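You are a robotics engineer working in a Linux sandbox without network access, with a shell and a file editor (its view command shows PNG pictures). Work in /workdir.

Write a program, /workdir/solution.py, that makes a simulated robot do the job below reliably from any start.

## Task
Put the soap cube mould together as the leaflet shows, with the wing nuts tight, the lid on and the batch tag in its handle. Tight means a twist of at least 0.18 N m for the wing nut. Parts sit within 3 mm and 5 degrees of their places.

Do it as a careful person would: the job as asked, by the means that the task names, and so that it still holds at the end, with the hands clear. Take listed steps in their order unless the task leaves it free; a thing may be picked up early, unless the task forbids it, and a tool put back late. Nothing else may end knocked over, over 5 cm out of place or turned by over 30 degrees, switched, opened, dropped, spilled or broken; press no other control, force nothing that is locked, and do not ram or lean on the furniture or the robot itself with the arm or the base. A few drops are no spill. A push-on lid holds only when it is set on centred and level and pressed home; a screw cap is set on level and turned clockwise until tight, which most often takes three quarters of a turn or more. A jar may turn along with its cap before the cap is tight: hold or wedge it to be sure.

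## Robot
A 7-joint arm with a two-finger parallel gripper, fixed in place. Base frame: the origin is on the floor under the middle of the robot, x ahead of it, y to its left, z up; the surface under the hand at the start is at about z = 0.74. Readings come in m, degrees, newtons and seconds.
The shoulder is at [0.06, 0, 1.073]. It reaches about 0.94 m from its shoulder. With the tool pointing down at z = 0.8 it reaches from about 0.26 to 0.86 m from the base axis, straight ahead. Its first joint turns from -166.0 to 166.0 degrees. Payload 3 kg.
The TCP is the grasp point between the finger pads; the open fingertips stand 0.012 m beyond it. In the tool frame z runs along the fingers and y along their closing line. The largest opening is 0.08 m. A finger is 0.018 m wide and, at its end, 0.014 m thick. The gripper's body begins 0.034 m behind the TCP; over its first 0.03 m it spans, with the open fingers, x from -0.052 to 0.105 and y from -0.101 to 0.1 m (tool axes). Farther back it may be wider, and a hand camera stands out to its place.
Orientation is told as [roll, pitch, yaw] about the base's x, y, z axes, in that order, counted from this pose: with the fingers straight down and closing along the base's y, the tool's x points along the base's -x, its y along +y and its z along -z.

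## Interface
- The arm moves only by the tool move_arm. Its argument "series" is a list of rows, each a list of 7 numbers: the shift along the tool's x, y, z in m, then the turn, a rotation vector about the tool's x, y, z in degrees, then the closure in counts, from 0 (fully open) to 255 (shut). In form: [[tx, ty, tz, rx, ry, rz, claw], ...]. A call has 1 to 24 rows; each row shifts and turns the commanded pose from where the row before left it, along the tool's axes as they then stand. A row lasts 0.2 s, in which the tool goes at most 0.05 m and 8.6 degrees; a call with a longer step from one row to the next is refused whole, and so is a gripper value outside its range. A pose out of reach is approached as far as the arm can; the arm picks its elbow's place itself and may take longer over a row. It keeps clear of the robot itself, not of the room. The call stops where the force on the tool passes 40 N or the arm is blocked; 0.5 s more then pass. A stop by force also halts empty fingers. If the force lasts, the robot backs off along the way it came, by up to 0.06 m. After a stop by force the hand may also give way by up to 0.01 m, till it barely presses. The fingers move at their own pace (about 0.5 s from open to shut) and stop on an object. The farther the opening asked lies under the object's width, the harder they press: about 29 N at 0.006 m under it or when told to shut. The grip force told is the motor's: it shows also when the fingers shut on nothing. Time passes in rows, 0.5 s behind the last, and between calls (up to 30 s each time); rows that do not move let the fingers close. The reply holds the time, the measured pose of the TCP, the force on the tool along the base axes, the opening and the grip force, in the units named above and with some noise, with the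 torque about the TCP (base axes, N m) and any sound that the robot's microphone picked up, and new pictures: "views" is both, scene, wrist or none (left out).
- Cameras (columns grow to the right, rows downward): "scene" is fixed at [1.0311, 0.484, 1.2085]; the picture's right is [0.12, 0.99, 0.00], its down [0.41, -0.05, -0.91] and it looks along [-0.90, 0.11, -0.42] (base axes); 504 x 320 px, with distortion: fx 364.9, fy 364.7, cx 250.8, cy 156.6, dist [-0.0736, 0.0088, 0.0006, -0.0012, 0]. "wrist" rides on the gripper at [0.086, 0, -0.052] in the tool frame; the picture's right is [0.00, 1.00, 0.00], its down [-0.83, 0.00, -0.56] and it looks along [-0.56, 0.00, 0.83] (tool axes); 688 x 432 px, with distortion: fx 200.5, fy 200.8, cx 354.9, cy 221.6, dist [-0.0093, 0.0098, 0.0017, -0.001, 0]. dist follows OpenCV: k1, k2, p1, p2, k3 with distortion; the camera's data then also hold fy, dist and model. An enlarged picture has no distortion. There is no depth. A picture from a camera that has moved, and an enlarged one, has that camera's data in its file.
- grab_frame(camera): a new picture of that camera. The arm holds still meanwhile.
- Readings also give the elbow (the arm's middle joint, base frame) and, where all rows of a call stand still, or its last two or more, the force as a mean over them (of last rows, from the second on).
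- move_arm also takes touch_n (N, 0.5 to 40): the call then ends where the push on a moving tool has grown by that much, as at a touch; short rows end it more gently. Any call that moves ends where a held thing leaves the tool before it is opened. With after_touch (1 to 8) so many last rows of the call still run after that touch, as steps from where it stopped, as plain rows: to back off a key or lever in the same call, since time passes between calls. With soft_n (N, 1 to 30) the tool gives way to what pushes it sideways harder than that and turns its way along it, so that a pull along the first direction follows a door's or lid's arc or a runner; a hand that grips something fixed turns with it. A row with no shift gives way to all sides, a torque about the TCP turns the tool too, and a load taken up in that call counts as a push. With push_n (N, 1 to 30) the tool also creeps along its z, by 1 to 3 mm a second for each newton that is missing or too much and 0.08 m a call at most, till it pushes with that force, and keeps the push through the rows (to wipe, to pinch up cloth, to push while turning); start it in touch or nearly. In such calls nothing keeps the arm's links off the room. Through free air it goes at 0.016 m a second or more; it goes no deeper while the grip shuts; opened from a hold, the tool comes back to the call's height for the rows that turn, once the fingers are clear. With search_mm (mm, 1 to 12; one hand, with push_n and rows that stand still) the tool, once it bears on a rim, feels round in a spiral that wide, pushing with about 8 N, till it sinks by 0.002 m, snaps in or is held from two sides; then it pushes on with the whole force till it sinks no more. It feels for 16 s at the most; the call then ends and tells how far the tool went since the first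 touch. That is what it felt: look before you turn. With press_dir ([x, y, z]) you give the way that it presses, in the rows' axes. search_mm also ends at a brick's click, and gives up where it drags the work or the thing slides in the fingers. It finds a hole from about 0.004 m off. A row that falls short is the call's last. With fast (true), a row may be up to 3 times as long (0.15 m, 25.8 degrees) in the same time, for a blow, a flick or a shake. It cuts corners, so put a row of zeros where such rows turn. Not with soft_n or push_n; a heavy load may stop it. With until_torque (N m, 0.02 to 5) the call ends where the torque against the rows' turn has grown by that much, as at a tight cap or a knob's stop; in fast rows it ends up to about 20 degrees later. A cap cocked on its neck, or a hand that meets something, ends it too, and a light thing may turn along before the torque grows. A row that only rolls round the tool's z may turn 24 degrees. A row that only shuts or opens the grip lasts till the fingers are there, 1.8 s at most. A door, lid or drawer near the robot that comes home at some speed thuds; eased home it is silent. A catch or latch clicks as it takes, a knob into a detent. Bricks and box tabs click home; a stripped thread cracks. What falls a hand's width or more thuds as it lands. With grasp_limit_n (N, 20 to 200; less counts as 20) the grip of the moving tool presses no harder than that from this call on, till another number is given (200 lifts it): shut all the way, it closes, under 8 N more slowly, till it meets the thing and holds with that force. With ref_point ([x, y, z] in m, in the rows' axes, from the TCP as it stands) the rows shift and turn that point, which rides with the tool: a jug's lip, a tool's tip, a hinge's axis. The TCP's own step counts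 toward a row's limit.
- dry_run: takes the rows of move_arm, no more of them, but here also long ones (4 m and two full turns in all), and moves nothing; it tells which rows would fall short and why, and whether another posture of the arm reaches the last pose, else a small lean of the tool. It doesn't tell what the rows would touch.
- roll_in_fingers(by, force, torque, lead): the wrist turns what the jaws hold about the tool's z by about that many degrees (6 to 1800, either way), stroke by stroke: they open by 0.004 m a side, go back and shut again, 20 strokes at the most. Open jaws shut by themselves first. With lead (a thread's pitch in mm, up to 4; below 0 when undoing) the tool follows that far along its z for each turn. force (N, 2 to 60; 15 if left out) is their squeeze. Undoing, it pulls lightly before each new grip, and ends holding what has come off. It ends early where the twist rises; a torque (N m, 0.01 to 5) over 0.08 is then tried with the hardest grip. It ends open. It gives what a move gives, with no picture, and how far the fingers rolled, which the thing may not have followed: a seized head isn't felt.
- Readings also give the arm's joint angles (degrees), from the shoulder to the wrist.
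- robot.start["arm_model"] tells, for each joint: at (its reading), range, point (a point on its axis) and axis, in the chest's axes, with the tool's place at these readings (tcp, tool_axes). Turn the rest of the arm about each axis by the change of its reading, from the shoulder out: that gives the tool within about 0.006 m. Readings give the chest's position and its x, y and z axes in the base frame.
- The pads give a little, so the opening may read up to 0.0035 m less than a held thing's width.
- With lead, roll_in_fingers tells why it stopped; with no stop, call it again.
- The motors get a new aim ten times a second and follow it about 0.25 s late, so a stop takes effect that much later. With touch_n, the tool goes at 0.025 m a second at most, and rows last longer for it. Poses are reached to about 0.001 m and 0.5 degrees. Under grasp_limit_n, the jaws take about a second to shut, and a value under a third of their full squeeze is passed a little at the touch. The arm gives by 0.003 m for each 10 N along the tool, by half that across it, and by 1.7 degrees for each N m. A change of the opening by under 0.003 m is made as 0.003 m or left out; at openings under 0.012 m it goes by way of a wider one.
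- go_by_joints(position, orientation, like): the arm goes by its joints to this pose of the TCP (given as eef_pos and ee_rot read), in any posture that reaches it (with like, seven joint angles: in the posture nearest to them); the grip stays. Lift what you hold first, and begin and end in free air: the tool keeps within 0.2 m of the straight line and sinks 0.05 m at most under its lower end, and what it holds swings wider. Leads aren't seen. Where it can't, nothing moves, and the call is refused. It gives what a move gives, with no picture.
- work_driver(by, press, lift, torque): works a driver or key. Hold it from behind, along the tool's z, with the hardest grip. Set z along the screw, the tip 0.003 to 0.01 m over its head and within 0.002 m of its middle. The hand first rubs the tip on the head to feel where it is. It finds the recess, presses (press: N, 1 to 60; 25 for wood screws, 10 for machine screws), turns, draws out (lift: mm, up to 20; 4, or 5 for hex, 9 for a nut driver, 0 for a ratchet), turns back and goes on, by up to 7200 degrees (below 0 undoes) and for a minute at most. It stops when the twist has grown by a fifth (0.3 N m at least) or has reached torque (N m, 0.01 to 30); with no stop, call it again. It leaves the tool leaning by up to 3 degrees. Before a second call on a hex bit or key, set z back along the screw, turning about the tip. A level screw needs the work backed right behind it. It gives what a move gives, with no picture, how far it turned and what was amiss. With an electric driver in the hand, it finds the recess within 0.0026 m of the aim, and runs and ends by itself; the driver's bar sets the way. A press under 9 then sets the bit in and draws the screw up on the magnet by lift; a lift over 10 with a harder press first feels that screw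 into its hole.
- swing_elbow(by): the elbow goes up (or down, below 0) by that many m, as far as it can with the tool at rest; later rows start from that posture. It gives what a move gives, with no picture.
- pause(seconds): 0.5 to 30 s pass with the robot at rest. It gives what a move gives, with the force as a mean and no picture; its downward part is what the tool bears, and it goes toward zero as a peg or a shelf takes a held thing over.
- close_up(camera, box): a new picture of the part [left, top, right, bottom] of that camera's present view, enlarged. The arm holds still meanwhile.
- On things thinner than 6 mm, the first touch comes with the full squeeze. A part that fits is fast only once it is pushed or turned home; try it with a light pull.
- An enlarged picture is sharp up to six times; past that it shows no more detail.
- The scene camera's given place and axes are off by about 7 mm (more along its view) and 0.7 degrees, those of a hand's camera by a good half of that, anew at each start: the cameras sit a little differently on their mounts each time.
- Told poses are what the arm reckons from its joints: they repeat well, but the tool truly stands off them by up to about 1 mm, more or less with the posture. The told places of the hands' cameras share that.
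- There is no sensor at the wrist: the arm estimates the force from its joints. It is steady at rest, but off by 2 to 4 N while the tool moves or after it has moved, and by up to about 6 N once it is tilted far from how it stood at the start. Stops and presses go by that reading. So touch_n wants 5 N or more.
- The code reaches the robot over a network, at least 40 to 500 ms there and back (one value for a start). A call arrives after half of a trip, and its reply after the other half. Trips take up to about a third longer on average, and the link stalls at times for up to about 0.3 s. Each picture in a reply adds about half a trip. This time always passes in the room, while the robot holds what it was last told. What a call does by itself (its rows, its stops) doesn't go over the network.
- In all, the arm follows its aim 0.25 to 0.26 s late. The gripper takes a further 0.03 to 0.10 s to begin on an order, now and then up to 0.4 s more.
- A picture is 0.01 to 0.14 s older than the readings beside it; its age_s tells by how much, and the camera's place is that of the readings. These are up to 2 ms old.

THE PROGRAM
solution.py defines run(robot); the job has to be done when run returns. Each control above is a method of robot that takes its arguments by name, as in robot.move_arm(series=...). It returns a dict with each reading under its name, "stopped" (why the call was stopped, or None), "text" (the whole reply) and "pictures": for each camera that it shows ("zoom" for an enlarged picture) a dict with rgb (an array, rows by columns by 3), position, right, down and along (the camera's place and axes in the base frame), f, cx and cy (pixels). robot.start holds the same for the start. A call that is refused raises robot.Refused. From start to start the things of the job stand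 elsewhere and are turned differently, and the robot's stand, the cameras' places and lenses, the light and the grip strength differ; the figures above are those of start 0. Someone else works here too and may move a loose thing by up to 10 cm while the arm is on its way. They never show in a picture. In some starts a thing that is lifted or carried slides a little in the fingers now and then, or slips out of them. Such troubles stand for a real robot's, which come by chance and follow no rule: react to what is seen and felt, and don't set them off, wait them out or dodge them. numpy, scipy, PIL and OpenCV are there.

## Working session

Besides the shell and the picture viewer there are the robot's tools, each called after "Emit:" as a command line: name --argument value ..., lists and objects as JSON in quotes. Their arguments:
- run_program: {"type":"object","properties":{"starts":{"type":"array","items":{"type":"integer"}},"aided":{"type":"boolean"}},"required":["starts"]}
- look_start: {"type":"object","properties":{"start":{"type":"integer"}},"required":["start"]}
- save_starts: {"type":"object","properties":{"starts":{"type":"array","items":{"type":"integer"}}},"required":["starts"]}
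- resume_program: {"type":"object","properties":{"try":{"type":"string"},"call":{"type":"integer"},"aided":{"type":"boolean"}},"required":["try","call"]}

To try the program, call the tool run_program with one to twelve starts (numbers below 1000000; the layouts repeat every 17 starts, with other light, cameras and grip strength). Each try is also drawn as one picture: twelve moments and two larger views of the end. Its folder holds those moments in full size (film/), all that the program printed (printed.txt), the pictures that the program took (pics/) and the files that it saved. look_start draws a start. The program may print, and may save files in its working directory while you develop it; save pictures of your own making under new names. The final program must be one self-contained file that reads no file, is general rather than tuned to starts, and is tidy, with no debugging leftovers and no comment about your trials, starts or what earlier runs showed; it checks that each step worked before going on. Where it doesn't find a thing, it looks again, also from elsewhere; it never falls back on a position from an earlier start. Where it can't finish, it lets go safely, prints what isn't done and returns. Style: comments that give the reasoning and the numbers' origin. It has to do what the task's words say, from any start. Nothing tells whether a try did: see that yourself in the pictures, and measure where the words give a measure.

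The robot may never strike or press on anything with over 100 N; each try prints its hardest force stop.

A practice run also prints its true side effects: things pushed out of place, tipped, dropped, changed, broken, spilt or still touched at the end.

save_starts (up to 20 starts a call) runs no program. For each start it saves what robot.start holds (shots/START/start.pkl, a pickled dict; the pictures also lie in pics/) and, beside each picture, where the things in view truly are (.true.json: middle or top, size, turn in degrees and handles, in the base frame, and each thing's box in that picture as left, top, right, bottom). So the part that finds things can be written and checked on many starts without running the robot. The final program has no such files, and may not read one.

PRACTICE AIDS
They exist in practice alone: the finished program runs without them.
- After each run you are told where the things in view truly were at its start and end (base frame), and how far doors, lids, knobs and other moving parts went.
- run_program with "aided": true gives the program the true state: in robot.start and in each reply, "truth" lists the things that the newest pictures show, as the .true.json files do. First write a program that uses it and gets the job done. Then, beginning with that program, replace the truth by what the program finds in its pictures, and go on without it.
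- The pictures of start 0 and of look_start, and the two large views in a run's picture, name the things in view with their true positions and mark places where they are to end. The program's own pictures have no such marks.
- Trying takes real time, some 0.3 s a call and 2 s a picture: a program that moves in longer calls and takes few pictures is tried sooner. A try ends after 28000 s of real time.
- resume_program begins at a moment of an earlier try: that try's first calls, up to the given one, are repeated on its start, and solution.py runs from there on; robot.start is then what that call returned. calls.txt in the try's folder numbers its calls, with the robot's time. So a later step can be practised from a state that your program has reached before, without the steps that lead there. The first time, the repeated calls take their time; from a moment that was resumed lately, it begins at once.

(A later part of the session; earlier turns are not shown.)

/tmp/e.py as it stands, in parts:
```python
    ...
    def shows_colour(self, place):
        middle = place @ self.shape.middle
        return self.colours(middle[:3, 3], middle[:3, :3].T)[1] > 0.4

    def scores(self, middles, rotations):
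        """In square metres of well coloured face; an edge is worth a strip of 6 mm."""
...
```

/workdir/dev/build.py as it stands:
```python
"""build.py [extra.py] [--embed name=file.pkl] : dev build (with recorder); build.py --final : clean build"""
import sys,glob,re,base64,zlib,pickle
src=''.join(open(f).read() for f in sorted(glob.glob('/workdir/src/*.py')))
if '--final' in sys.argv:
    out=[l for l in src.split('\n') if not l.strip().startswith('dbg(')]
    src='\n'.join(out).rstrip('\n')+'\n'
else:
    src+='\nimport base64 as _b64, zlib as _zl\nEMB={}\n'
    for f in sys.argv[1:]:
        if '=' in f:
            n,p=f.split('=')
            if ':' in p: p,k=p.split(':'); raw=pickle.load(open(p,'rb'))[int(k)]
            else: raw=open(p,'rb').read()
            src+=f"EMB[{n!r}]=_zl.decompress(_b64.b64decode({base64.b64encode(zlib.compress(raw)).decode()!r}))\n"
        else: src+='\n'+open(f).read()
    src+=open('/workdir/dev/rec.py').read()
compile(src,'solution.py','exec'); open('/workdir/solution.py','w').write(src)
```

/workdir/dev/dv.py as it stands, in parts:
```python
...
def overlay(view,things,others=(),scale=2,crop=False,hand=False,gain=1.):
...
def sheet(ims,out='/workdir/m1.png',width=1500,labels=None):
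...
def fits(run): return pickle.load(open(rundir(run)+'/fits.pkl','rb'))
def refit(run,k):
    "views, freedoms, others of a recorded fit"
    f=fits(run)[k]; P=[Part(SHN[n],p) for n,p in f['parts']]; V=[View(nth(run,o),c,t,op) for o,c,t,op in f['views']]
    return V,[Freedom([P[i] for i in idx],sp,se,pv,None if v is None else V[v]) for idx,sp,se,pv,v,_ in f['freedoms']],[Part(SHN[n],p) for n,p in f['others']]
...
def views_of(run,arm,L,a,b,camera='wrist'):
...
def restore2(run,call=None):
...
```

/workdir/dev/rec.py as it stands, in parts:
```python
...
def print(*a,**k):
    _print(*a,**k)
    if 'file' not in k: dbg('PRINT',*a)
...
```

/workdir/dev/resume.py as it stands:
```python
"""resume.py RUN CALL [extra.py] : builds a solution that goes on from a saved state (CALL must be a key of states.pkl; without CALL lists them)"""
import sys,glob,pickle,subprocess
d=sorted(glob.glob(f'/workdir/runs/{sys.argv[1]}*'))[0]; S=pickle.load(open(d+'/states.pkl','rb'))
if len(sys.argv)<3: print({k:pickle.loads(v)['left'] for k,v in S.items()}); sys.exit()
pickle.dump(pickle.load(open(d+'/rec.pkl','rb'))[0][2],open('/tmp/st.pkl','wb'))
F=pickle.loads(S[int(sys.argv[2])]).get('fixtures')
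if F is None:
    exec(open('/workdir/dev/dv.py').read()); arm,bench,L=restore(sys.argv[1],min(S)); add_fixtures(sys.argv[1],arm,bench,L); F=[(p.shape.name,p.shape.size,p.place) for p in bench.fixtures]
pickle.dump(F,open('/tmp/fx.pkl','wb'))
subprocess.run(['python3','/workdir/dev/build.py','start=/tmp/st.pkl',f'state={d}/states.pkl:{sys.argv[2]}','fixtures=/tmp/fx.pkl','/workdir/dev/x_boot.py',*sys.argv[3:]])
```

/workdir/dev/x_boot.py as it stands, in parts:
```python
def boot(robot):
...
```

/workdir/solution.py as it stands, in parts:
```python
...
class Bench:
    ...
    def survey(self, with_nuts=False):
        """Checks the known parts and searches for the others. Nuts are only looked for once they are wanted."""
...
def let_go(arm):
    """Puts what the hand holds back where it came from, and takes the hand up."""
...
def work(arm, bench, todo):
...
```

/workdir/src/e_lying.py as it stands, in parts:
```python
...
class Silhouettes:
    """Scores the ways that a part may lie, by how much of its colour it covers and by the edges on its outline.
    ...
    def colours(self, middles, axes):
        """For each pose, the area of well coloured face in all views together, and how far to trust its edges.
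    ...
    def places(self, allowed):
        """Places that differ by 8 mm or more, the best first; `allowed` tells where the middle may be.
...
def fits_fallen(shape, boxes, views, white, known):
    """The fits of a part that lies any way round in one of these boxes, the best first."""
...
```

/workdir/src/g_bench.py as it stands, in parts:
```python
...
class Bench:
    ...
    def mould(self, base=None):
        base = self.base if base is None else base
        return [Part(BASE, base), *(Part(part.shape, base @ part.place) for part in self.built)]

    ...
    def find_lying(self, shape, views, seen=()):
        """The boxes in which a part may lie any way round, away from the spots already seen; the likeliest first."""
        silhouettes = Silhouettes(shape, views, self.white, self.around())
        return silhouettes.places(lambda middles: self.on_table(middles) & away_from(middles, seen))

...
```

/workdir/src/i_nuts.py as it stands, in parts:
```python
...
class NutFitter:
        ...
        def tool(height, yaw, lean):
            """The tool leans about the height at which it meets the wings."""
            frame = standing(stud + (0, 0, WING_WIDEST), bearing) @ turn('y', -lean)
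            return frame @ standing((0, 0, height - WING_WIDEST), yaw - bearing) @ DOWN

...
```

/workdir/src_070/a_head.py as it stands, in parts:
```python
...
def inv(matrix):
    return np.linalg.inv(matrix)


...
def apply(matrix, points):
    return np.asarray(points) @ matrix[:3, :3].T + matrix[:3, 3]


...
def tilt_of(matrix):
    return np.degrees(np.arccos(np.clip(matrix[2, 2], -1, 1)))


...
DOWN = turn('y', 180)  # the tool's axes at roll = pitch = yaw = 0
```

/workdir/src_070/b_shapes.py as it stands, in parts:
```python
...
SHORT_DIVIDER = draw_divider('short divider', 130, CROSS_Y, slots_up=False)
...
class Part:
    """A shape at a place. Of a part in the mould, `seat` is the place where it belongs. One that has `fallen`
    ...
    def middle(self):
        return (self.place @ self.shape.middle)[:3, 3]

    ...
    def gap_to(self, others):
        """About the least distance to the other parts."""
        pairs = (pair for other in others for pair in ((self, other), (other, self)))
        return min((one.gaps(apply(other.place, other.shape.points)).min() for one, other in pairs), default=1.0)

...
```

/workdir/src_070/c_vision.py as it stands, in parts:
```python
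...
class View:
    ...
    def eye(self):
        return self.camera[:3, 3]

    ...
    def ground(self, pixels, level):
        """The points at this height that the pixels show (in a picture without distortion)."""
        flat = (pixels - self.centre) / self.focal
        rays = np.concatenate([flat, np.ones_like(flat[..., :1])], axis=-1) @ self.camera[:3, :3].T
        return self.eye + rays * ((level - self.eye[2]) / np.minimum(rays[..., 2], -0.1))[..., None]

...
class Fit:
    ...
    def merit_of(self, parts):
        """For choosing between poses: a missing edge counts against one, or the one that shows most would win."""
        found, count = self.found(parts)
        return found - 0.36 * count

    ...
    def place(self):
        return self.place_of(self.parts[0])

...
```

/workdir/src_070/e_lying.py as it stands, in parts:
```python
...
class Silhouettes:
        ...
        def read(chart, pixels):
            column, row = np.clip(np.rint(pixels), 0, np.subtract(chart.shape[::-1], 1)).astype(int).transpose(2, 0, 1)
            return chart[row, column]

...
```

```bash
cd /workdir && cat > dev/t94.py <<'EOF'
exec(open('/workdir/dev/dv.py').read())
for run,call in (('070_start9',476),('070_start15',399),('070_start10',403)):
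    arm,bench,L=restore2(run,call); shape=SHORT_DIVIDER
    V=[v for v in views_of(run,arm,L,call,call+30) if abs(tilt_of(v.tool@DOWN)-20)<1 and v.eye[2]>1.09][:6]
    seen=[]
    for k in range(3):
        b=next(bench.find_lying(shape,V,seen)); seen.append(Part(shape,b).middle())
        print(run,len(V),(seen[-1]*1e3).round(),'in base',(apply(inv(bench.base),seen[-1])*1e3).round(),'tilt',round(tilt_of(b)))
EOF
timeout 570 python3 dev/t94.py; python3 dev/resume.py 070_start9 476
```

```text
070_start9 6 [493. 469. 773.] in base [148. -35.   3.] tilt 146
070_start9 6 [556. 364. 778.] in base [267. -64.   8.] tilt 174
070_start9 6 [  19. 1016.  819.] in base [-574.   16.   49.] tilt 101
070_start15 6 [233. 623. 800.] in base [125.  -6.  32.] tilt 124
070_start15 6 [174. 611. 805.] in base [ 66. -19.  36.] tilt 157
070_start15 6 [ 85. 628. 792.] in base [-22.  -1.  23.] tilt 0
070_start10 6 [289. 750. 798.] in base [134.  28.  28.] tilt 88
070_start10 6 [354. 731. 832.] in base [199.   9.  63.] tilt 80
070_start10 6 [420. 791. 781.] in base [265.  69.  12.] tilt 151
```

Emit:
resume_program --try "070_start9" --call 476

```text
start 9: the program ran to its end; ended at 953 s after 27 calls; force stops 0; side effects: none; picture: runs/072_start9/film.png
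truly, at the start (base frame, m): cube mould base middle [0.411, 0.601, 0.793], turned -45.0 degrees; long mould wall middle [0.139, 0.724, 0.774], turned -45.0 degrees; short mould wall middle [0.617, 0.304, 0.774], turned -135.0 degrees; long divider middle [0.677, 0.449, 0.771], turned -45.0 degrees; clamp bar middle [0.316, 0.505, 0.762], turned 45.0 degrees; long mould wall middle [0.1, 0.685, 0.774], turned 135.0 degrees; short mould wall middle [0.649, 0.272, 0.774], turned 45.0 degrees; long divider middle [0.647, 0.419, 0.771], turned -45.0 degrees; clamp bar middle [0.272, 0.461, 0.762], turned 45.0 degrees; short divider middle [0.496, 0.424, 0.771], turned 45.0 degrees; short divider middle [0.525, 0.395, 0.771], turned 45.0 degrees; short divider middle [0.554, 0.366, 0.771], turned 45.0 degrees; short divider middle [0.583, 0.337, 0.771], turned 45.0 degrees; mould lid middle [0.237, 0.827, 0.767], turned -47.0 degrees; batch tag middle [0.546, 0.212, 0.774], turned -45.0 degrees; wing nut middle [0.165, 0.527, 0.758], turned -106.0 degrees
truly, at the end (base frame, m): cube mould base middle [0.411, 0.601, 0.793], turned -45.0 degrees; long mould wall middle [0.461, 0.65, 0.794], turned -45.0 degrees; short mould wall middle [0.487, 0.527, 0.794], turned -135.0 degrees; long divider middle [0.397, 0.587, 0.791], turned -44.0 degrees; clamp bar middle [0.279, 0.466, 0.772], turned -45.0 degrees; long mould wall middle [0.361, 0.551, 0.794], turned 135.0 degrees; short mould wall middle [0.336, 0.676, 0.794], turned 45.0 degrees; long divider middle [0.426, 0.616, 0.791], turned -45.0 degrees; clamp bar middle [0.272, 0.461, 0.762], turned 45.0 degrees; short divider middle [0.368, 0.644, 0.791], turned 45.0 degrees; short divider middle [0.492, 0.471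, 0.769], turned 47.0 degrees; short divider middle [0.397, 0.616, 0.791], turned 45.0 degrees; short divider middle [0.583, 0.337, 0.771], turned 45.0 degrees; mould lid middle [0.237, 0.827, 0.767], turned -47.0 degrees; batch tag middle [0.546, 0.212, 0.774], turned -45.0 degrees; wing nut middle [0.165, 0.527, 0.758], turned -106.0 degrees
real s 46 cpu 5
```

```bash
cd /workdir && cat > dev/x_surv.py <<'EOF'
def run(robot):
    arm,bench,todo=boot(robot)
    del todo[1:]
    try:
        bench.survey()
        work(arm,bench,todo)
    except Trouble as e: print('Stopped',e,len(todo))
    let_go(arm)
TRIES=3
EOF
python3 dev/resume.py 070_start9 476 dev/x_surv.py; tail -30 solution.py | head -5
```

```text
def print(*a,**k):
    _print(*a,**k)
    if 'file' not in k: dbg('PRINT',*a)
def mmdeg(step): return np.array(step)*[1e3,1e3,1e3,1,1,1]
_ar=Arm._read
```

Emit:
resume_program --try "070_start9" --call 476

```text
start 9: the program ran to its end; ended at 1383 s after 231 calls; force stops 0; side effects: none; picture: runs/073_start9/film.png
truly, at the start (base frame, m): cube mould base middle [0.411, 0.601, 0.793], turned -45.0 degrees; long mould wall middle [0.139, 0.724, 0.774], turned -45.0 degrees; short mould wall middle [0.617, 0.304, 0.774], turned -135.0 degrees; long divider middle [0.677, 0.449, 0.771], turned -45.0 degrees; clamp bar middle [0.316, 0.505, 0.762], turned 45.0 degrees; long mould wall middle [0.1, 0.685, 0.774], turned 135.0 degrees; short mould wall middle [0.649, 0.272, 0.774], turned 45.0 degrees; long divider middle [0.647, 0.419, 0.771], turned -45.0 degrees; clamp bar middle [0.272, 0.461, 0.762], turned 45.0 degrees; short divider middle [0.496, 0.424, 0.771], turned 45.0 degrees; short divider middle [0.525, 0.395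, 0.771], turned 45.0 degrees; short divider middle [0.554, 0.366, 0.771], turned 45.0 degrees; short divider middle [0.583, 0.337, 0.771], turned 45.0 degrees; mould lid middle [0.237, 0.827, 0.767], turned -47.0 degrees; batch tag middle [0.546, 0.212, 0.774], turned -45.0 degrees; wing nut middle [0.165, 0.527, 0.758], turned -106.0 degrees
truly, at the end (base frame, m): cube mould base middle [0.411, 0.601, 0.793], turned -45.0 degrees; long mould wall middle [0.461, 0.65, 0.794], turned -45.0 degrees; short mould wall middle [0.487, 0.527, 0.794], turned -135.0 degrees; long divider middle [0.397, 0.587, 0.791], turned -45.0 degrees; clamp bar middle [0.279, 0.466, 0.772], turned -45.0 degrees; long mould wall middle [0.361, 0.551, 0.794], turned 135.0 degrees; short mould wall middle [0.336, 0.676, 0.794], turned 45.0 degrees; long divider middle [0.426, 0.616, 0.791], turned -45.0 degrees; clamp bar middle [0.272, 0.461, 0.762], turned 45.0 degrees; short divider middle [0.368, 0.644, 0.791], turned 45.0 degrees; short divider middle [0.492, 0.471, 0.769], turned 47.0 degrees; short divider middle [0.554, 0.366, 0.771], turned 45.0 degrees; short divider middle [0.583, 0.337, 0.771], turned 45.0 degrees; mould lid middle [0.237, 0.827, 0.767], turned -47.0 degrees; batch tag middle [0.546, 0.212, 0.774], turned -45.0 degrees; wing nut middle [0.165, 0.527, 0.758], turned -106.0 degrees
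the fingers missed the short divider; looking again
the hand finds no room at the short divider; looking again
Stopped the fingers missed the short divider 1
real s 572 cpu 241
```

```bash
cd /workdir; cut -c1-200 runs/073_start9/dbg.txt | grep -v "  mat \|mould again\|  mould " | head -70; cat src/f_plan.py
```

```text
[55|251]   measured short divider near [573.7  383.74 773.75] at [740.44 379.46 772.11] tilt 142.62 yaw -43.35 fallen True 0.56
[75|349]   measured short divider near [403.5  780.64 798.44] at [566.27 676.15 787.57] tilt 137.32 yaw -21.0 fallen True 0.68
[95|469]   measured short divider near [381.56 616.36 866.57] at [579.45 454.55 825.75] tilt 137.74 yaw -28.89 fallen True 0.84
[95|469] survey 5 views, missing ['wing nut']
[95|469] ===== lay out short divider on face False stays False grasp 0 0 0 41.0 yaw 151
[102|469]   lifted 0.0 [ 0.3  1.4 -1.6] [ 0.01 -0.26  0.07]
[102|469] PRINT the fingers missed the short divider; looking again
[111|481]   in seat [ 0.61  0.07 10.71  0.38 -0.25 -0.49] 0.54
[139|554]   measured short divider near [607.49 355.1  772.33] at [555.01 364.61 771.74] tilt 0.0 yaw 45.09 fallen False 0.84
[179|797]   measured short divider near [498.96 632.83 846.39] at [493.31 468.7  772.  ] tilt 32.2 yaw -133.47 fallen True 0.83
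[179|797] survey 6 views, missing ['wing nut']
[179|797] PRINT the hand finds no room at the short divider; looking again
[186|809]   in seat [ 0.11  0.08 10.66  0.43 -0.29 -0.5 ] 0.54
[221|936]   measured short divider near [620.35 626.95 774.57] at [399.52 642.33 815.18] tilt 161.76 yaw -42.25 fallen True 0.88
[221|936] survey 5 views, missing ['wing nut']
[221|936] ===== lay out short divider on face False stays False grasp 0 0 0 41.0 yaw 138
[228|936]   lifted 0.0 [-0.1 -1.3 -2.1] [-0.19 -0.09  0.04]
[228|936] PRINT Stopped the fingers missed the short divider 1
[231|936] PRINT real s 572 cpu 241


# ------------------------------------------------------------------------------- seats and grasps

BOTH_WAYS = (np.eye(4), turn('z', 180))


class Seat:
    """Where a part belongs on the base (mm, degrees), the kind of part that guides it there, and the
    height at which it meets that guide. A part without grooves may go in either way round."""

    def __init__(self, shape, position, yaw, guide, entry, either_way=False):
        self.shape, self.guide, self.entry = shape, guide, (entry - position[2]) * MM
        self.place = standing(np.array(position) * MM, yaw)
        # The studs have a ledge 12 mm under their tips. At `past` a part has passed all that can catch it.
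        self.ledge = self.entry - 0.012 if shape in (LONG_WALL, BAR) else np.inf
        self.past = self.entry - (0.017 if guide is BASE else 0.008)
        self.ways = BOTH_WAYS if either_way else BOTH_WAYS[:1]
        self.ends = np.outer((-0.5, 0.5), (shape.size[0], 0, 0))

    def height_of(self, place):
        """How far the higher end of a part at this place in the base's frame is over the seat."""
        return apply(inv(self.place) @ place, self.ends)[:, 2].max()


LID_LEVEL = LINER + DIVIDER_HEIGHT  # its ribs rest on the dividers
# The leaflet's steps. Of a pair the far one goes first. The short walls aim 0.3 mm inward, at the lead-in.
WALLS_AND_DIVIDERS = [
    *(Seat(LONG_WALL, (0, side * STUD_Y, 0), 90 - 90 * side, BASE, STUD_TOP) for side in (1, -1)),
    *(Seat(SHORT_WALL, (side * (END_GROOVE_X - 0.3), 0, 0), -90 * side, LONG_WALL, WALL_HEIGHT) for side in (1, -1)),
    *(Seat(LONG_DIVIDER, (0, y, LINER), 0, SHORT_WALL, WALL_HEIGHT, True) for y in CROSS_Y[::-1]),
    *(Seat(SHORT_DIVIDER, (x, 0, LINER), 90, LONG_WALL, WALL_HEIGHT, True) for x in CROSS_X)]
BARS = [Seat(BAR, (side * STUD_X, 0, WALL_HEIGHT), 90, BASE, STUD_TOP, True) for side in (1, -1)]
NUTS = [Seat(NUT, (i * STUD_X, j * STUD_Y, WALL_HEIGHT + BAR_HEIGHT), 0, BASE, STUD_TOP)
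        for i, j in ((1, 1), (-1, -1), (-1, 1), (1, -1))]
LID_AND_TAG = [Seat(LID, (0, 0, LID_LEVEL), 0, BASE, WALL_HEIGHT + BAR_HEIGHT, True),
               Seat(TAG, (0, 0, LID_LEVEL + LID_HEIGHT - SLOT_DEPTH), 0, LID, LID_LEVEL + LID_HEIGHT, True)]

# How a part is held (mm): the width between the pads, the TCP's height over the part's foot, how far off the middle
# the grasp may be, how much higher, by how many degrees rolled over, and how much wider the jaws come down.
Hold = collections.namedtuple('Hold', 'width height along highers rolls plays',
                              defaults=((0, 4), range(-18, 19, 2), (11,)))
# The pads lie 14 to 18 mm deep. A bar is thinner, so the fingers go past its foot where there is room.
HOLDS = {LONG_WALL: Hold(20, 45, 30), SHORT_WALL: Hold(11.7, 46, 45), LONG_DIVIDER: Hold(3, 42, 80),
         SHORT_DIVIDER: Hold(3, 42, 40), LID: Hold(19, 30, 30), TAG: Hold(2.2, 48, 20),
         BAR: Hold(35.8, 6.8, 60, (0, 3.5, 7, 8.2, 9.5, 11), (0,))}
RACK_LEAN = 12  # the slots are 5.7 mm wide and 12 mm deep


class Grasp:
    """The tool on a part: `along` it from its middle, the camera at one end or the other, pitched about
    the closing line. For more reach it may come rolled over; the part then lines up with the pads.
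    For more room under the hand it may grip `higher` than is usual."""

    def __init__(self, hold, along, end, pitch, roll, higher, play):
        self.along, self.end, self.pitch, self.roll = along * MM, end, pitch, roll
        self.width, self.height = hold.width * MM, (hold.height + higher) * MM
        self.opening = self.width + play * MM
        self.awkwardness = (along / 40) ** 2 + (pitch / 9) ** 2 + (roll / 3) ** 2 + higher + 2 * (hold.plays[0] - play)
        self.flat = hold.width > hold.height

    @property
    def tool(self):
        """The tool in the frame of the part that it holds."""
        return shift(self.along, 0, self.height) @ turn('y', self.pitch) @ turn('z', self.end) @ DOWN

    def at(self, part):
        """The tool's pose for taking the part."""
        if self.flat:
            # Rolled over, the hand goes deeper, till its upper finger is down at the part too.
            deeper = self.width / 2 * np.sin(np.radians(abs(self.roll)))
            return part.place @ turn('x', self.roll) @ shift(z=-deeper) @ self.tool
        # A plate in its rack leans with the tool, about the middle of the slot.
        lean = np.clip(self.roll, -RACK_LEAN, RACK_LEAN) if part.shape in RACKS and not part.fallen else 0
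        leaning = part.place @ shift(z=4 * MM) @ turn('x', lean) @ shift(z=self.height - 4 * MM)
        return leaning @ turn('x', self.roll - lean) @ shift(z=-self.height) @ self.tool


@functools.lru_cache
def grasps_for(hold):
    alongs = np.linspace(-1, 1, 11) * hold.along
    grid = itertools.product(alongs, (0, 180), range(-28, 29, 4), hold.rolls, hold.highers, hold.plays)
    return [Grasp(hold, *choice) for choice in grid]


def hand_clear(tool, opening, parts, margin=1.5 * MM):
    """Whether the hand keeps off these parts; the wrist too, if the hand leans enough to bring that down."""
    hand = Part(draw_hand(round(opening / MM)), tool)
    near = (part for part in parts if distance(part.place, tool) < 0.16 + part.shape.radii[2])
    return (all(hand.gap_to([part]) > margin for part in near)
            and (not 28 < tilt_of(tool @ DOWN) < 70 or Part(WRIST, tool).gap_to(parts) > 0))


def grasps_on(arm, part, hold, around):
    """The grasps on a part that the arm reaches with the hand clear of the parts around, the plainest first."""
    # With the camera at one end the last joint may be near its stop, which leaves it no room to go on.
    cramped = {end: max(0, 30 - arm.wrist_room(part.place @ turn('z', end) @ DOWN)) for end in (0, 180)}
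    for grasp in sorted(grasps_for(hold), key=lambda grasp: grasp.awkwardness + cramped[grasp.end] / 5):
        tool = grasp.at(part)
        if (arm.spare_reach(tool) > 0 and hand_clear(tool, grasp.opening, around)
                and hand_clear(tool, grasp.width, around, MM) and arm.reaches(tool)):
            yield grasp


def plan(arm, part, hold, target, ways, entry, around):
    """The plainest grasp that also serves at the target, with the way round that the part goes there; or None."""
    if part.fallen:
        hold = hold._replace(plays=(*hold.plays, 7))  # in a tight place: what arm and camera may be off, to each side
    # Of two ways round, the one with the smaller swing keeps the part's ends off the surroundings.
    ways = sorted(ways, key=lambda way: abs(wrap(yaw_of(target @ way) - yaw_of(part.place))))
    for grasp, way in ((grasp, way) for grasp in grasps_on(arm, part, hold, around) for way in ways):
        tool = target @ way @ grasp.tool
        if (arm.reaches(tool) and arm.reaches(raised(tool, entry + 5 * MM))
                and hand_clear(tool, grasp.opening, around, MM)):
            return grasp, way
    return None


# All the quarter turns of a box, except those that only swap its sides.
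QUARTER_TURNS = [pose(rotation=matrix) for matrix in Rotation.create_group('O').as_matrix().round()
                 if matrix[:, 1].sum() > 0]


def boxes_of(part):
    """The part as a plain box that stands on one of its lower faces and fits between the jaws, the most level first.

    Yields the quarter turn from the part's axes to the box's, the box, and how to hold it.
    """
    middle = part.place @ part.shape.middle
    for quarter in sorted(QUARTER_TURNS, key=lambda quarter: -(middle @ quarter)[2, 2]):
        length, width, height = np.abs(part.shape.size / MM @ quarter[:3, :3])
        if (middle @ quarter)[2, 2] < 0.5:
            return
        if part.shape is LID and np.array_equal(quarter, np.eye(4)):
            yield quarter, part, HOLDS[LID]
        elif width < 60:
            foot = middle @ quarter @ shift(z=-height / 2 * MM)
            box = Part(draw_plain(part.shape.name, (length, width, height)), foot, fallen=True)
            # The fingers are planned to end 2.3 mm over its foot, and feel their way on. Any higher over a plate's
            # edge, one may ride up on it and wedge. Rolled by 16 degrees, the other edge is at the pad's upper end.
            highers = (0,) if height < 5 else (0, 1.5, 3)
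            yield quarter, box, Hold(width, max(height - 3, 14.6), max(length / 2 - 12, 0), highers, range(-16, 17, 2))


def levelled(box, grounds, obstacles):
    """The box laid level on the lowest of these grounds to which it can sink; None if it would have to climb."""
    middle = box.middle()
    lying = (Part(box.shape, standing((*middle[:2], level), yaw_of(box.place)), fallen=True)
             for level in sorted(grounds, reverse=True) if level < middle[2] + 0.005)
    return [None, *itertools.takewhile(lambda box: box.gap_to(obstacles) > -0.7 * MM, lying)][-1]


def is_borne(box, obstacles):
    """Whether a level box has something under it at least 3 mm to each side of its middle."""
    grid = itertools.product(np.linspace(-0.5, 0.5, 45), np.linspace(-0.5, 0.5, 23), [0])
    foot = np.array(list(grid)) * box.shape.size
    borne = foot[np.min([other.gaps(apply(raised(box.place, -1.5 * MM), foot)) for other in obstacles], axis=0) < 0]
    return all(np.any(borne @ turn('z', way)[:3, 0] > 3 * MM) for way in range(0, 360, 15))
```

View /workdir/runs/073_start9/film.png

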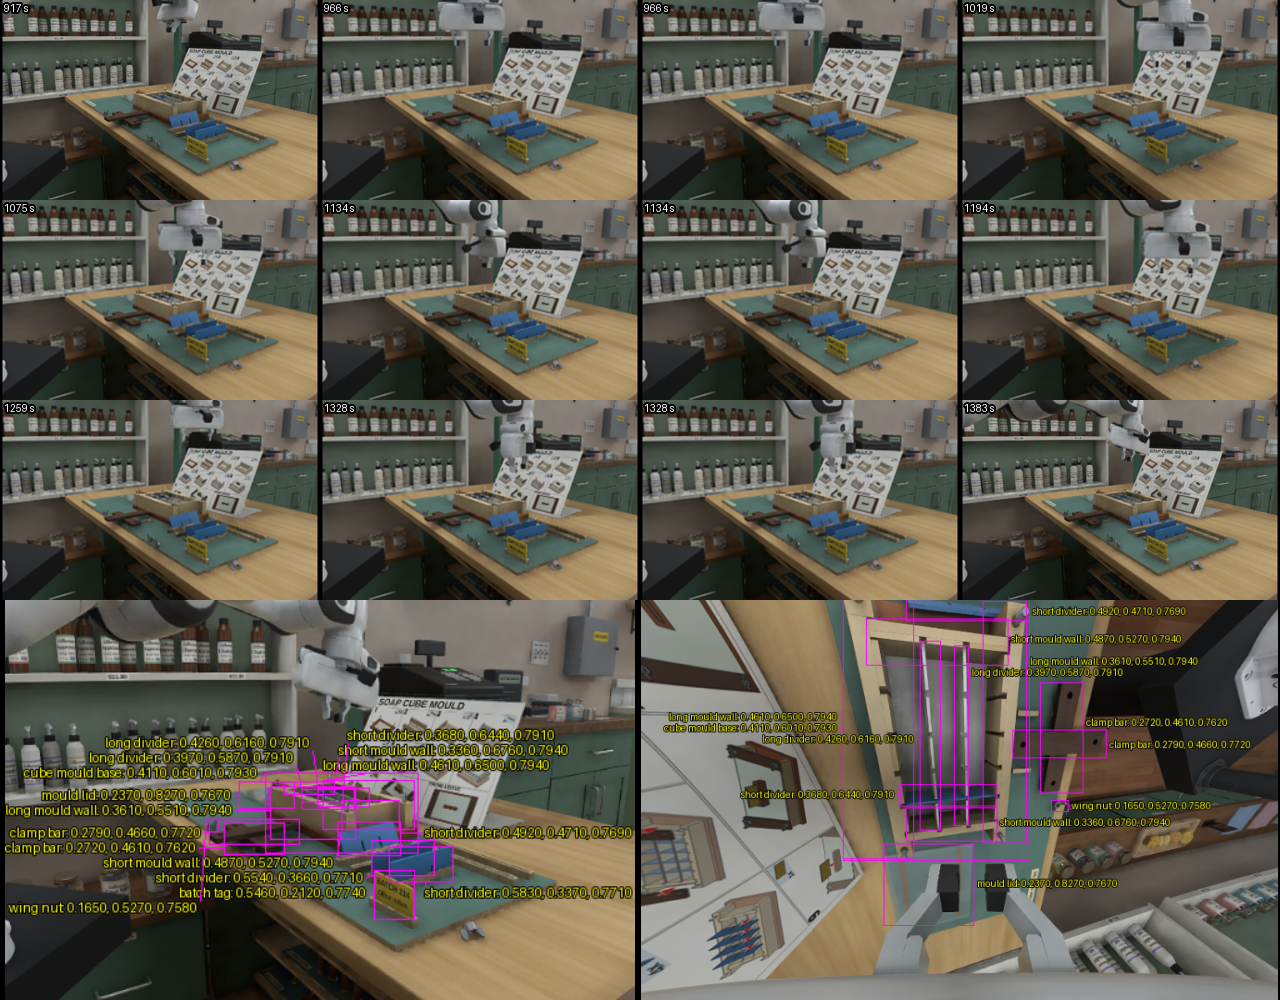

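```bash
cd /workdir && python3 dev/build.py --final && cat > dev/t95.py <<'EOF'
exec(open('/workdir/dev/dv.py').read())
run='073_start9'; F=fits(run)
arm,bench,L=restore2('070_start9',476)
from collections import defaultdict
G=defaultdict(list)
for k,f in enumerate(F):
    if f['parts'][0][0]=='short divider' and len(f['parts'])==1 and len(f['views'])==3: G[f['call']].append(k)
ims=[]
for call,ks in G.items():
    V,fr,oth=refit(run,ks[-1]); shape=SHORT_DIVIDER
    S=Silhouettes(shape,V,bench.white,oth)
    aim=V[1].ground(V[1].extent/2,.77)
    best=sorted(ks,key=lambda k:-F[k]['support'])
    out=[];seen=[]
    for k in best:
        p=Part(shape,F[k]['parts'][0][1])
        if any(np.linalg.norm(p.middle()-s)<.01 for s in seen): continue
        seen.append(p.middle()); m=p.place@shape.middle
        out.append(f"{(p.middle()*1e3).round()} t{tilt_of(p.place):.0f} s{F[k]['support']:.2f} c{S.colours(m[:3,3],m[:3,:3].T)[1]:.2f} g{p.gap_to(bench.mould())*1e3:.0f}")
        if len(out)==2: break
    print(call,(aim*1e3).round()[:2],*out,sep=' | ')
    if call in (95,221,25):
        for v in V:
            im=overlay(v,[Part(shape,F[best[0]]['parts'][0][1])],oth,scale=1); k=480/im.shape[1]; ims.append(cv2.resize(im,None,fx=k,fy=k,interpolation=cv2.INTER_AREA))
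sheet(ims)
EOF
timeout 570 python3 dev/t95.py
```

```text
25 | [574. 404.] | [373. 424. 831.] t84 s0.80 c0.79 g40 | [477. 486. 770.] t24 s0.57 c0.26 g-8
35 | [374. 435.] | [386. 664. 798.] t29 s0.96 c0.81 g-7 | [359. 634. 804.] t84 s0.82 c0.34 g-7
45 | [564. 464.] | [389. 595. 810.] t38 s0.80 c0.57 g-7 | [396. 587. 809.] t140 s0.75 c0.51 g-8
55 | [570. 401.] | [747. 376. 770.] t143 s0.56 c0.17 g182 | [477. 486. 770.] t24 s0.56 c0.39 g-8
65 | [203. 683.] | [411. 765. 808.] t74 s0.83 c0.87 g14 | [403. 781. 799.] t104 s0.82 c0.79 g12
75 | [317. 661.] | [479. 571. 786.] t155 s0.94 c0.74 g-8 | [571. 672. 783.] t46 s0.74 c0.71 g46
85 | [490. 476.] | [490. 676. 817.] t93 s0.77 c0.86 g12 | [485. 670. 809.] t110 s0.72 c0.91 g-1
95 | [372. 595.] | [579. 455. 825.] t137 s0.84 c0.69 g37 | [488. 479. 786.] t137 s0.57 c0.58 g-2Traceback (most recent call last):
  File "/workdir/dev/t95.py", line 10, in <module>
    V,fr,oth=refit(run,ks[-1]); shape=SHORT_DIVIDER
             ~~~~~^^^^^^^^^^^^
  File "<string>", line 46, in refit
KeyError: 'screen'
```

View /workdir/m1.png

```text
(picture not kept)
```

```bash
cd /workdir && cat > dev/t96.py <<'EOF'
exec(open('/workdir/dev/dv.py').read())
run='073_start9'; F=fits(run)
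arm,bench,L=restore2('070_start9',476)
ims=[]
for call in (25,85,95):
    ks=[k for k,f in enumerate(F) if f['call']==call and f['parts'][0][0]=='short divider' and len(f['parts'])==1]
    V,fr,oth=refit(run,ks[-1]); shape=SHORT_DIVIDER
    print([(p.middle()*1e3).round() for p in oth if p.shape is shape])
    S=Silhouettes(shape,V,bench.white,oth)
    boxes=list(itertools.islice(S.places(bench.on_table),4))
    for b in boxes:
        m=b@shape.middle
        print(call,'box',(Part(shape,b).middle()*1e3).round(),'tilt',round(tilt_of(b)),S.scores(m[None,:3,3],Rotation.from_matrix(m[None,:3,:3]))*1e3)
    FF=fits_fallen(shape,boxes,V,bench.white,oth)
    for f in FF[:6]: print('   fit',(Part(shape,f.place).middle()*1e3).round(),'tilt',round(tilt_of(f.place)),round(f.support,2),'merit',round(f.merit_of(f.parts),1),len(f.weights),S.shows_colour(f.place),round(Part(shape,f.place).gap_to(bench.mould())*1e3,1))
    for v,c,e in S.charts:
        im=overlay(v,[Part(shape,FF[0].place)],oth,scale=1); k=480/im.shape[1]; ims.append(cv2.resize(im,None,fx=k,fy=k,interpolation=cv2.INTER_AREA))
sheet(ims)
EOF
timeout 570 python3 dev/t96.py; grep -n "^class Fit" -A95 src/c_vision.py
```

```text
[array([555., 365., 772.]), array([585., 335., 773.]), array([369., 643., 792.])]
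25 box [552. 466. 829.] tilt 49 [2.1]
25 box [565. 494. 804.] tilt 103 [1.89]
25 box [563. 469. 806.] tilt 139 [1.87]
25 box [570. 469. 795.] tilt 137 [1.79]
   fit [564. 496. 800.] tilt 74 0.68 merit 56.8 175 True -5.3
   fit [564. 496. 800.] tilt 74 0.68 merit 56.8 175 True -5.4
   fit [564. 495. 803.] tilt 106 0.66 merit 51.7 172 True -5.2
   fit [564. 495. 803.] tilt 106 0.66 merit 51.7 172 True -5.2
   fit [571. 471. 796.] tilt 136 0.58 merit 45.6 205 True -0.3
   fit [573. 469. 799.] tilt 136 0.57 merit 45.1 210 True 2.3
[array([556., 365., 772.]), array([585., 335., 773.]), array([369., 643., 792.])]
85 box [645. 446. 807.] tilt 117 [1.86]
85 box [639. 476. 805.] tilt 136 [1.65]
85 box [651. 437. 798.] tilt 138 [1.63]
85 box [584. 434. 841.] tilt 139 [1.54]
   fit [647. 444. 804.] tilt 120 0.54 merit 34.8 197 True 70.8
   fit [647. 444. 804.] tilt 120 0.53 merit 34.6 198 True 70.4
   fit [641. 477. 804.] tilt 133 0.53 merit 31.4 183 True 31.6
   fit [641. 477. 804.] tilt 133 0.53 merit 31.4 183 True 31.6
   fit [654. 438. 793.] tilt 138 0.49 merit 23.8 186 True 64.9
   fit [654. 438. 793.] tilt 138 0.49 merit 23.2 184 True 64.9
[array([557., 364., 772.]), array([586., 335., 773.]), array([369., 643., 792.])]
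95 box [619. 606. 840.] tilt 114 [1.74]
95 box [629. 608. 827.] tilt 60 [1.71]
95 box [631. 603. 828.] tilt 110 [1.7]
95 box [598. 612. 860.] tilt 102 [1.68]
   fit [633. 613. 820.] tilt 121 0.92 merit 62.0 111 True 57.0
   fit [633. 613. 820.] tilt 121 0.92 merit 62.0 111 True 57.0
   fit [623. 611. 831.] tilt 113 0.88 merit 56.4 108 True 49.7
   fit [623. 611. 831.] tilt 113 0.88 merit 56.4 108 True 49.7
   fit [633. 609. 822.] tilt 59 0.91 merit 55.9 101 True 54.1
   fit [633. 609. 822.] tilt 59 0.91 merit 55.9 101 True 54.2
177:class Fit:
178-    """Moves parts by their freedoms until their edges lie on the colour steps in the views.
179-
180-    The freedoms are searched in their order; `others` only hide edges.
181-    """
182-
183-    def __init__(self, views, freedoms, others=()):
184-        self.views, self.freedoms, self.others = views, freedoms, others
185-        self.parts = list(dict.fromkeys(part for freedom in freedoms for part in freedom.parts))
186-        self.owners, self.weights, self.crosswise = np.zeros(0, int), np.zeros(0), np.zeros(0, bool)
187-        for freedom in freedoms:
188-            if freedom.search is not None:
189-                self._search(freedom)
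190-        for slack in (0.8 * MM, 0.25 * MM):
191-            self._settle(slack)
192-
193-    def place_of(self, part, view=None):
194-        place = part.place
195-        for freedom in reversed(self.freedoms):
196-            if freedom.moves(part, view):
197-                place = freedom.motion @ place
198-        return place
199-
200-    def found(self, parts):
201-        """How many visible edge pieces of these parts were found, and how many there are."""
202-        mine = np.isin(self.owners, [self.parts.index(part) for part in parts])
203-        return self.weights[mine].sum(), mine.sum()
204-
205-    def support_of(self, parts):
206-        """The share of their visible edges that was found, 0 to 1; a handful of edges proves nothing."""
207-        found, count = self.found(parts)
208-        return found / max(count, 20)
209-
210-    def merit_of(self, parts):
211-        """For choosing between poses: a missing edge counts against one, or the one that shows most would win."""
212-        found, count = self.found(parts)
213-        return found - 0.36 * count
214-
215-    @property
216-    def place(self):
217-        return self.place_of(self.parts[0])
218-
219-    @property
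220-    def support(self):
221-        return self.support_of(self.parts)
222-
223-    @property
224-    def cross_support(self):
225-        """The support of the edges across a part. Its long edges fit as well when it is shifted along them."""
226-        return self.weights[self.crosswise].sum() / max(self.crosswise.sum(), 4)
227-
228-    def _edges(self, reach, freedoms):
229-        """For each view: the edges, and how they move with these freedoms."""
230-        for view in self.views:
231-            parts = [Part(part.shape, self.place_of(part, view)) for part in self.parts]
232-            edges = Edges(view, parts, self.others, reach)
233-            if len(edges.points):
234-                moved = (np.array([freedom.moves(part, view) for part in self.parts]) for freedom in freedoms)
235-                yield edges, np.hstack([edges.jacobian(freedom.motion @ freedom.pivot) * mask[edges.owners, None]
236-                                        for freedom, mask in zip(freedoms, moved)])
237-
238-    def _search(self, freedom):
239-        arm = max(np.linalg.norm(part.shape.size[:2]) / 2 for part in freedom.parts) * np.pi / 180
240-        lengths = np.array(freedom.search) * (1, 1, 1, arm, arm, arm)
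241-        # A grid of some 4000 poses, evenly spaced in what they move the edges by.
242-        pitch = max(0.3 * MM, (np.prod(2 * lengths[lengths > 0]) / 4000) ** (1 / np.count_nonzero(lengths)))
243-        axes = [np.linspace(-far, far, 2 * int(np.ceil(length / pitch)) + 1)
244-                for far, length in zip(freedom.search, lengths)]
245-        grid = np.stack(np.meshgrid(*axes), -1).reshape(-1, 6).astype(np.float32)
246-        votes = -0.5 * np.sum((grid / freedom.spread) ** 2, axis=1)
247-        for edges, jacobian in self._edges(np.linalg.norm(lengths), [freedom]):
248-            votes += edges.votes(grid, jacobian, 0.6 * pitch)
249-        freedom.step = grid[np.argmax(votes)].astype(float)
250-
251-    def _settle(self, slack):
252-        found = list(self._edges(3 * slack, self.freedoms))
253-        if not found:
254-            return
255-        steps = np.concatenate([freedom.step for freedom in self.freedoms])
256-        prior = np.diag(np.concatenate([freedom.spread for freedom in self.freedoms]) ** -2.0)
257-        change = np.zeros_like(steps)
258-        for narrowing in (1.5, 1.0, 1.0, 0.8, 0.7, 0.7):
259-            normal, pull = prior.copy(), -prior @ (steps + change)
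260-            for edges, jacobian in found:
261-                gaps, weights = edges.match(jacobian @ change, narrowing * np.hypot(0.8, slack / edges.pixel_size))
262-                # A step is placed to 0.4 px and drawn to 0.1 mm; neighbours share their errors, hence the 4.
263-                weights = weights / (4 * (0.4 ** 2 + (0.1 * MM / edges.pixel_size) ** 2))
264-                normal += (jacobian.T * weights) @ jacobian
265-                pull += (jacobian.T * weights) @ gaps
266-            change += np.linalg.solve(normal, pull)
267-        for freedom, step in zip(self.freedoms, change.reshape(-1, 6)):
268-            freedom.step = to_step(from_step(freedom.step) @ from_step(step))
269-        self.owners = np.concatenate([edges.owners for edges, _ in found])
270-        self.crosswise = np.concatenate([edges.crosswise for edges, _ in found])
271-        self.weights = np.concatenate([edges.match(jacobian @ change, np.hypot(1.0, 0.4 * MM / edges.pixel_size))[1]
272-                                       for edges, jacobian in found])
```

View /workdir/m1.png

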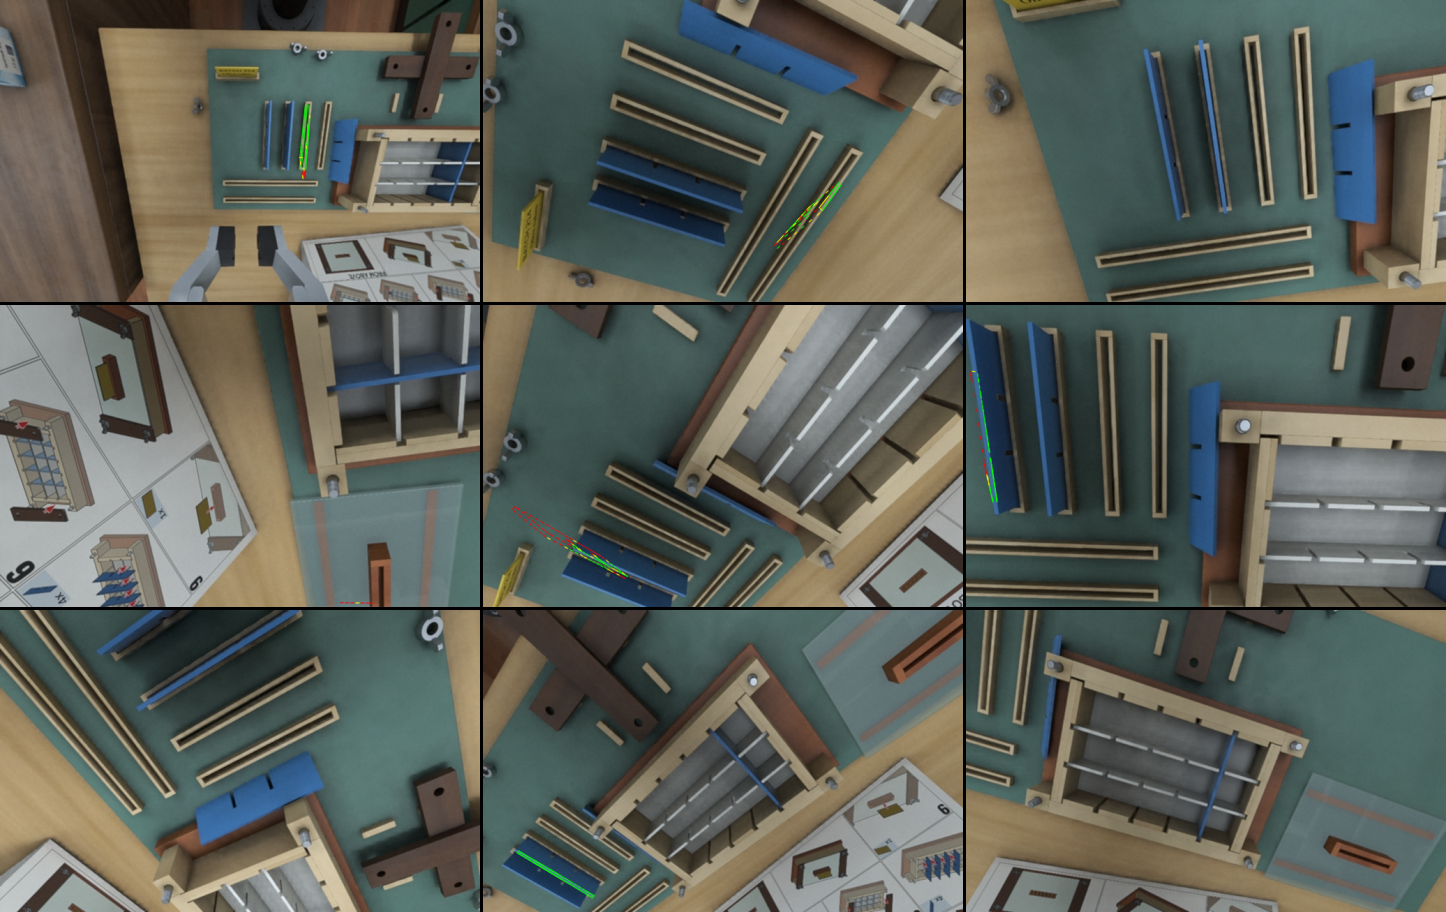

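```bash
cd /workdir && sed -i "s/^run='073_start9'; F=fits(run)/run='073_start9'; F=fits(run); _n=nth; nth=lambda r,k:_n(r,k+1)/" dev/t96.py && timeout 570 python3 dev/t96.py
```

```text
[array([555., 365., 772.]), array([585., 335., 773.]), array([369., 643., 792.])]
25 box [474. 479. 771.] tilt 24 [1.04]
25 box [742. 372. 783.] tilt 142 [0.99]
25 box [480. 472. 770.] tilt 1 [0.95]
25 box [373. 424. 831.] tilt 96 [0.87]
   fit [374. 425. 832.] tilt 97 0.77 merit 37.9 93 True 38.3
   fit [373. 425. 832.] tilt 98 0.75 merit 37.2 96 True 38.4
   fit [374. 426. 831.] tilt 83 0.8 merit 32.6 74 True 38.3
   fit [374. 426. 831.] tilt 83 0.8 merit 32.6 74 True 38.3
   fit [477. 486. 770.] tilt 24 0.56 merit 25.9 129 True -8.1
   fit [477. 486. 770.] tilt 24 0.56 merit 25.8 129 True -8.1
[array([556., 365., 772.]), array([585., 335., 773.]), array([369., 643., 792.])]
85 box [488. 637. 845.] tilt 129 [0.87]
85 box [485. 670. 809.] tilt 70 [0.64]
85 box [383. 646. 814.] tilt 107 [0.63]
85 box [388. 610. 866.] tilt 76 [0.63]
   fit [382. 616. 867.] tilt 99 0.68 merit 21.2 67 True -1.0
   fit [383. 614. 867.] tilt 97 0.66 merit 19.3 64 True -1.3
   fit [484. 642. 844.] tilt 53 0.68 merit 17.1 54 True 8.9
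   fit [484. 642. 844.] tilt 53 0.68 merit 17.1 54 True 8.9
   fit [483. 643. 843.] tilt 129 0.64 merit 15.8 56 True 7.5
   fit [483. 643. 843.] tilt 129 0.64 merit 15.7 56 True 7.5
[array([557., 364., 772.]), array([586., 335., 773.]), array([369., 643., 792.])]
95 box [574. 457. 823.] tilt 135 [2.03]
95 box [485. 478. 792.] tilt 136 [1.98]
95 box [490. 476. 786.] tilt 138 [1.93]
95 box [493. 473. 779.] tilt 141 [1.84]
   fit [579. 455. 826.] tilt 138 0.84 merit 34.4 71 True 36.6
   fit [580. 455. 826.] tilt 138 0.84 merit 34.4 71 True 36.6
   fit [577. 456. 827.] tilt 42 0.82 merit 34.4 74 True 35.9
   fit [577. 456. 827.] tilt 42 0.81 merit 32.9 73 True 35.4
   fit [492. 473. 781.] tilt 142 0.55 merit 31.4 164 True -3.0
   fit [492. 474. 781.] tilt 142 0.55 merit 31.0 163 True -3.0
```

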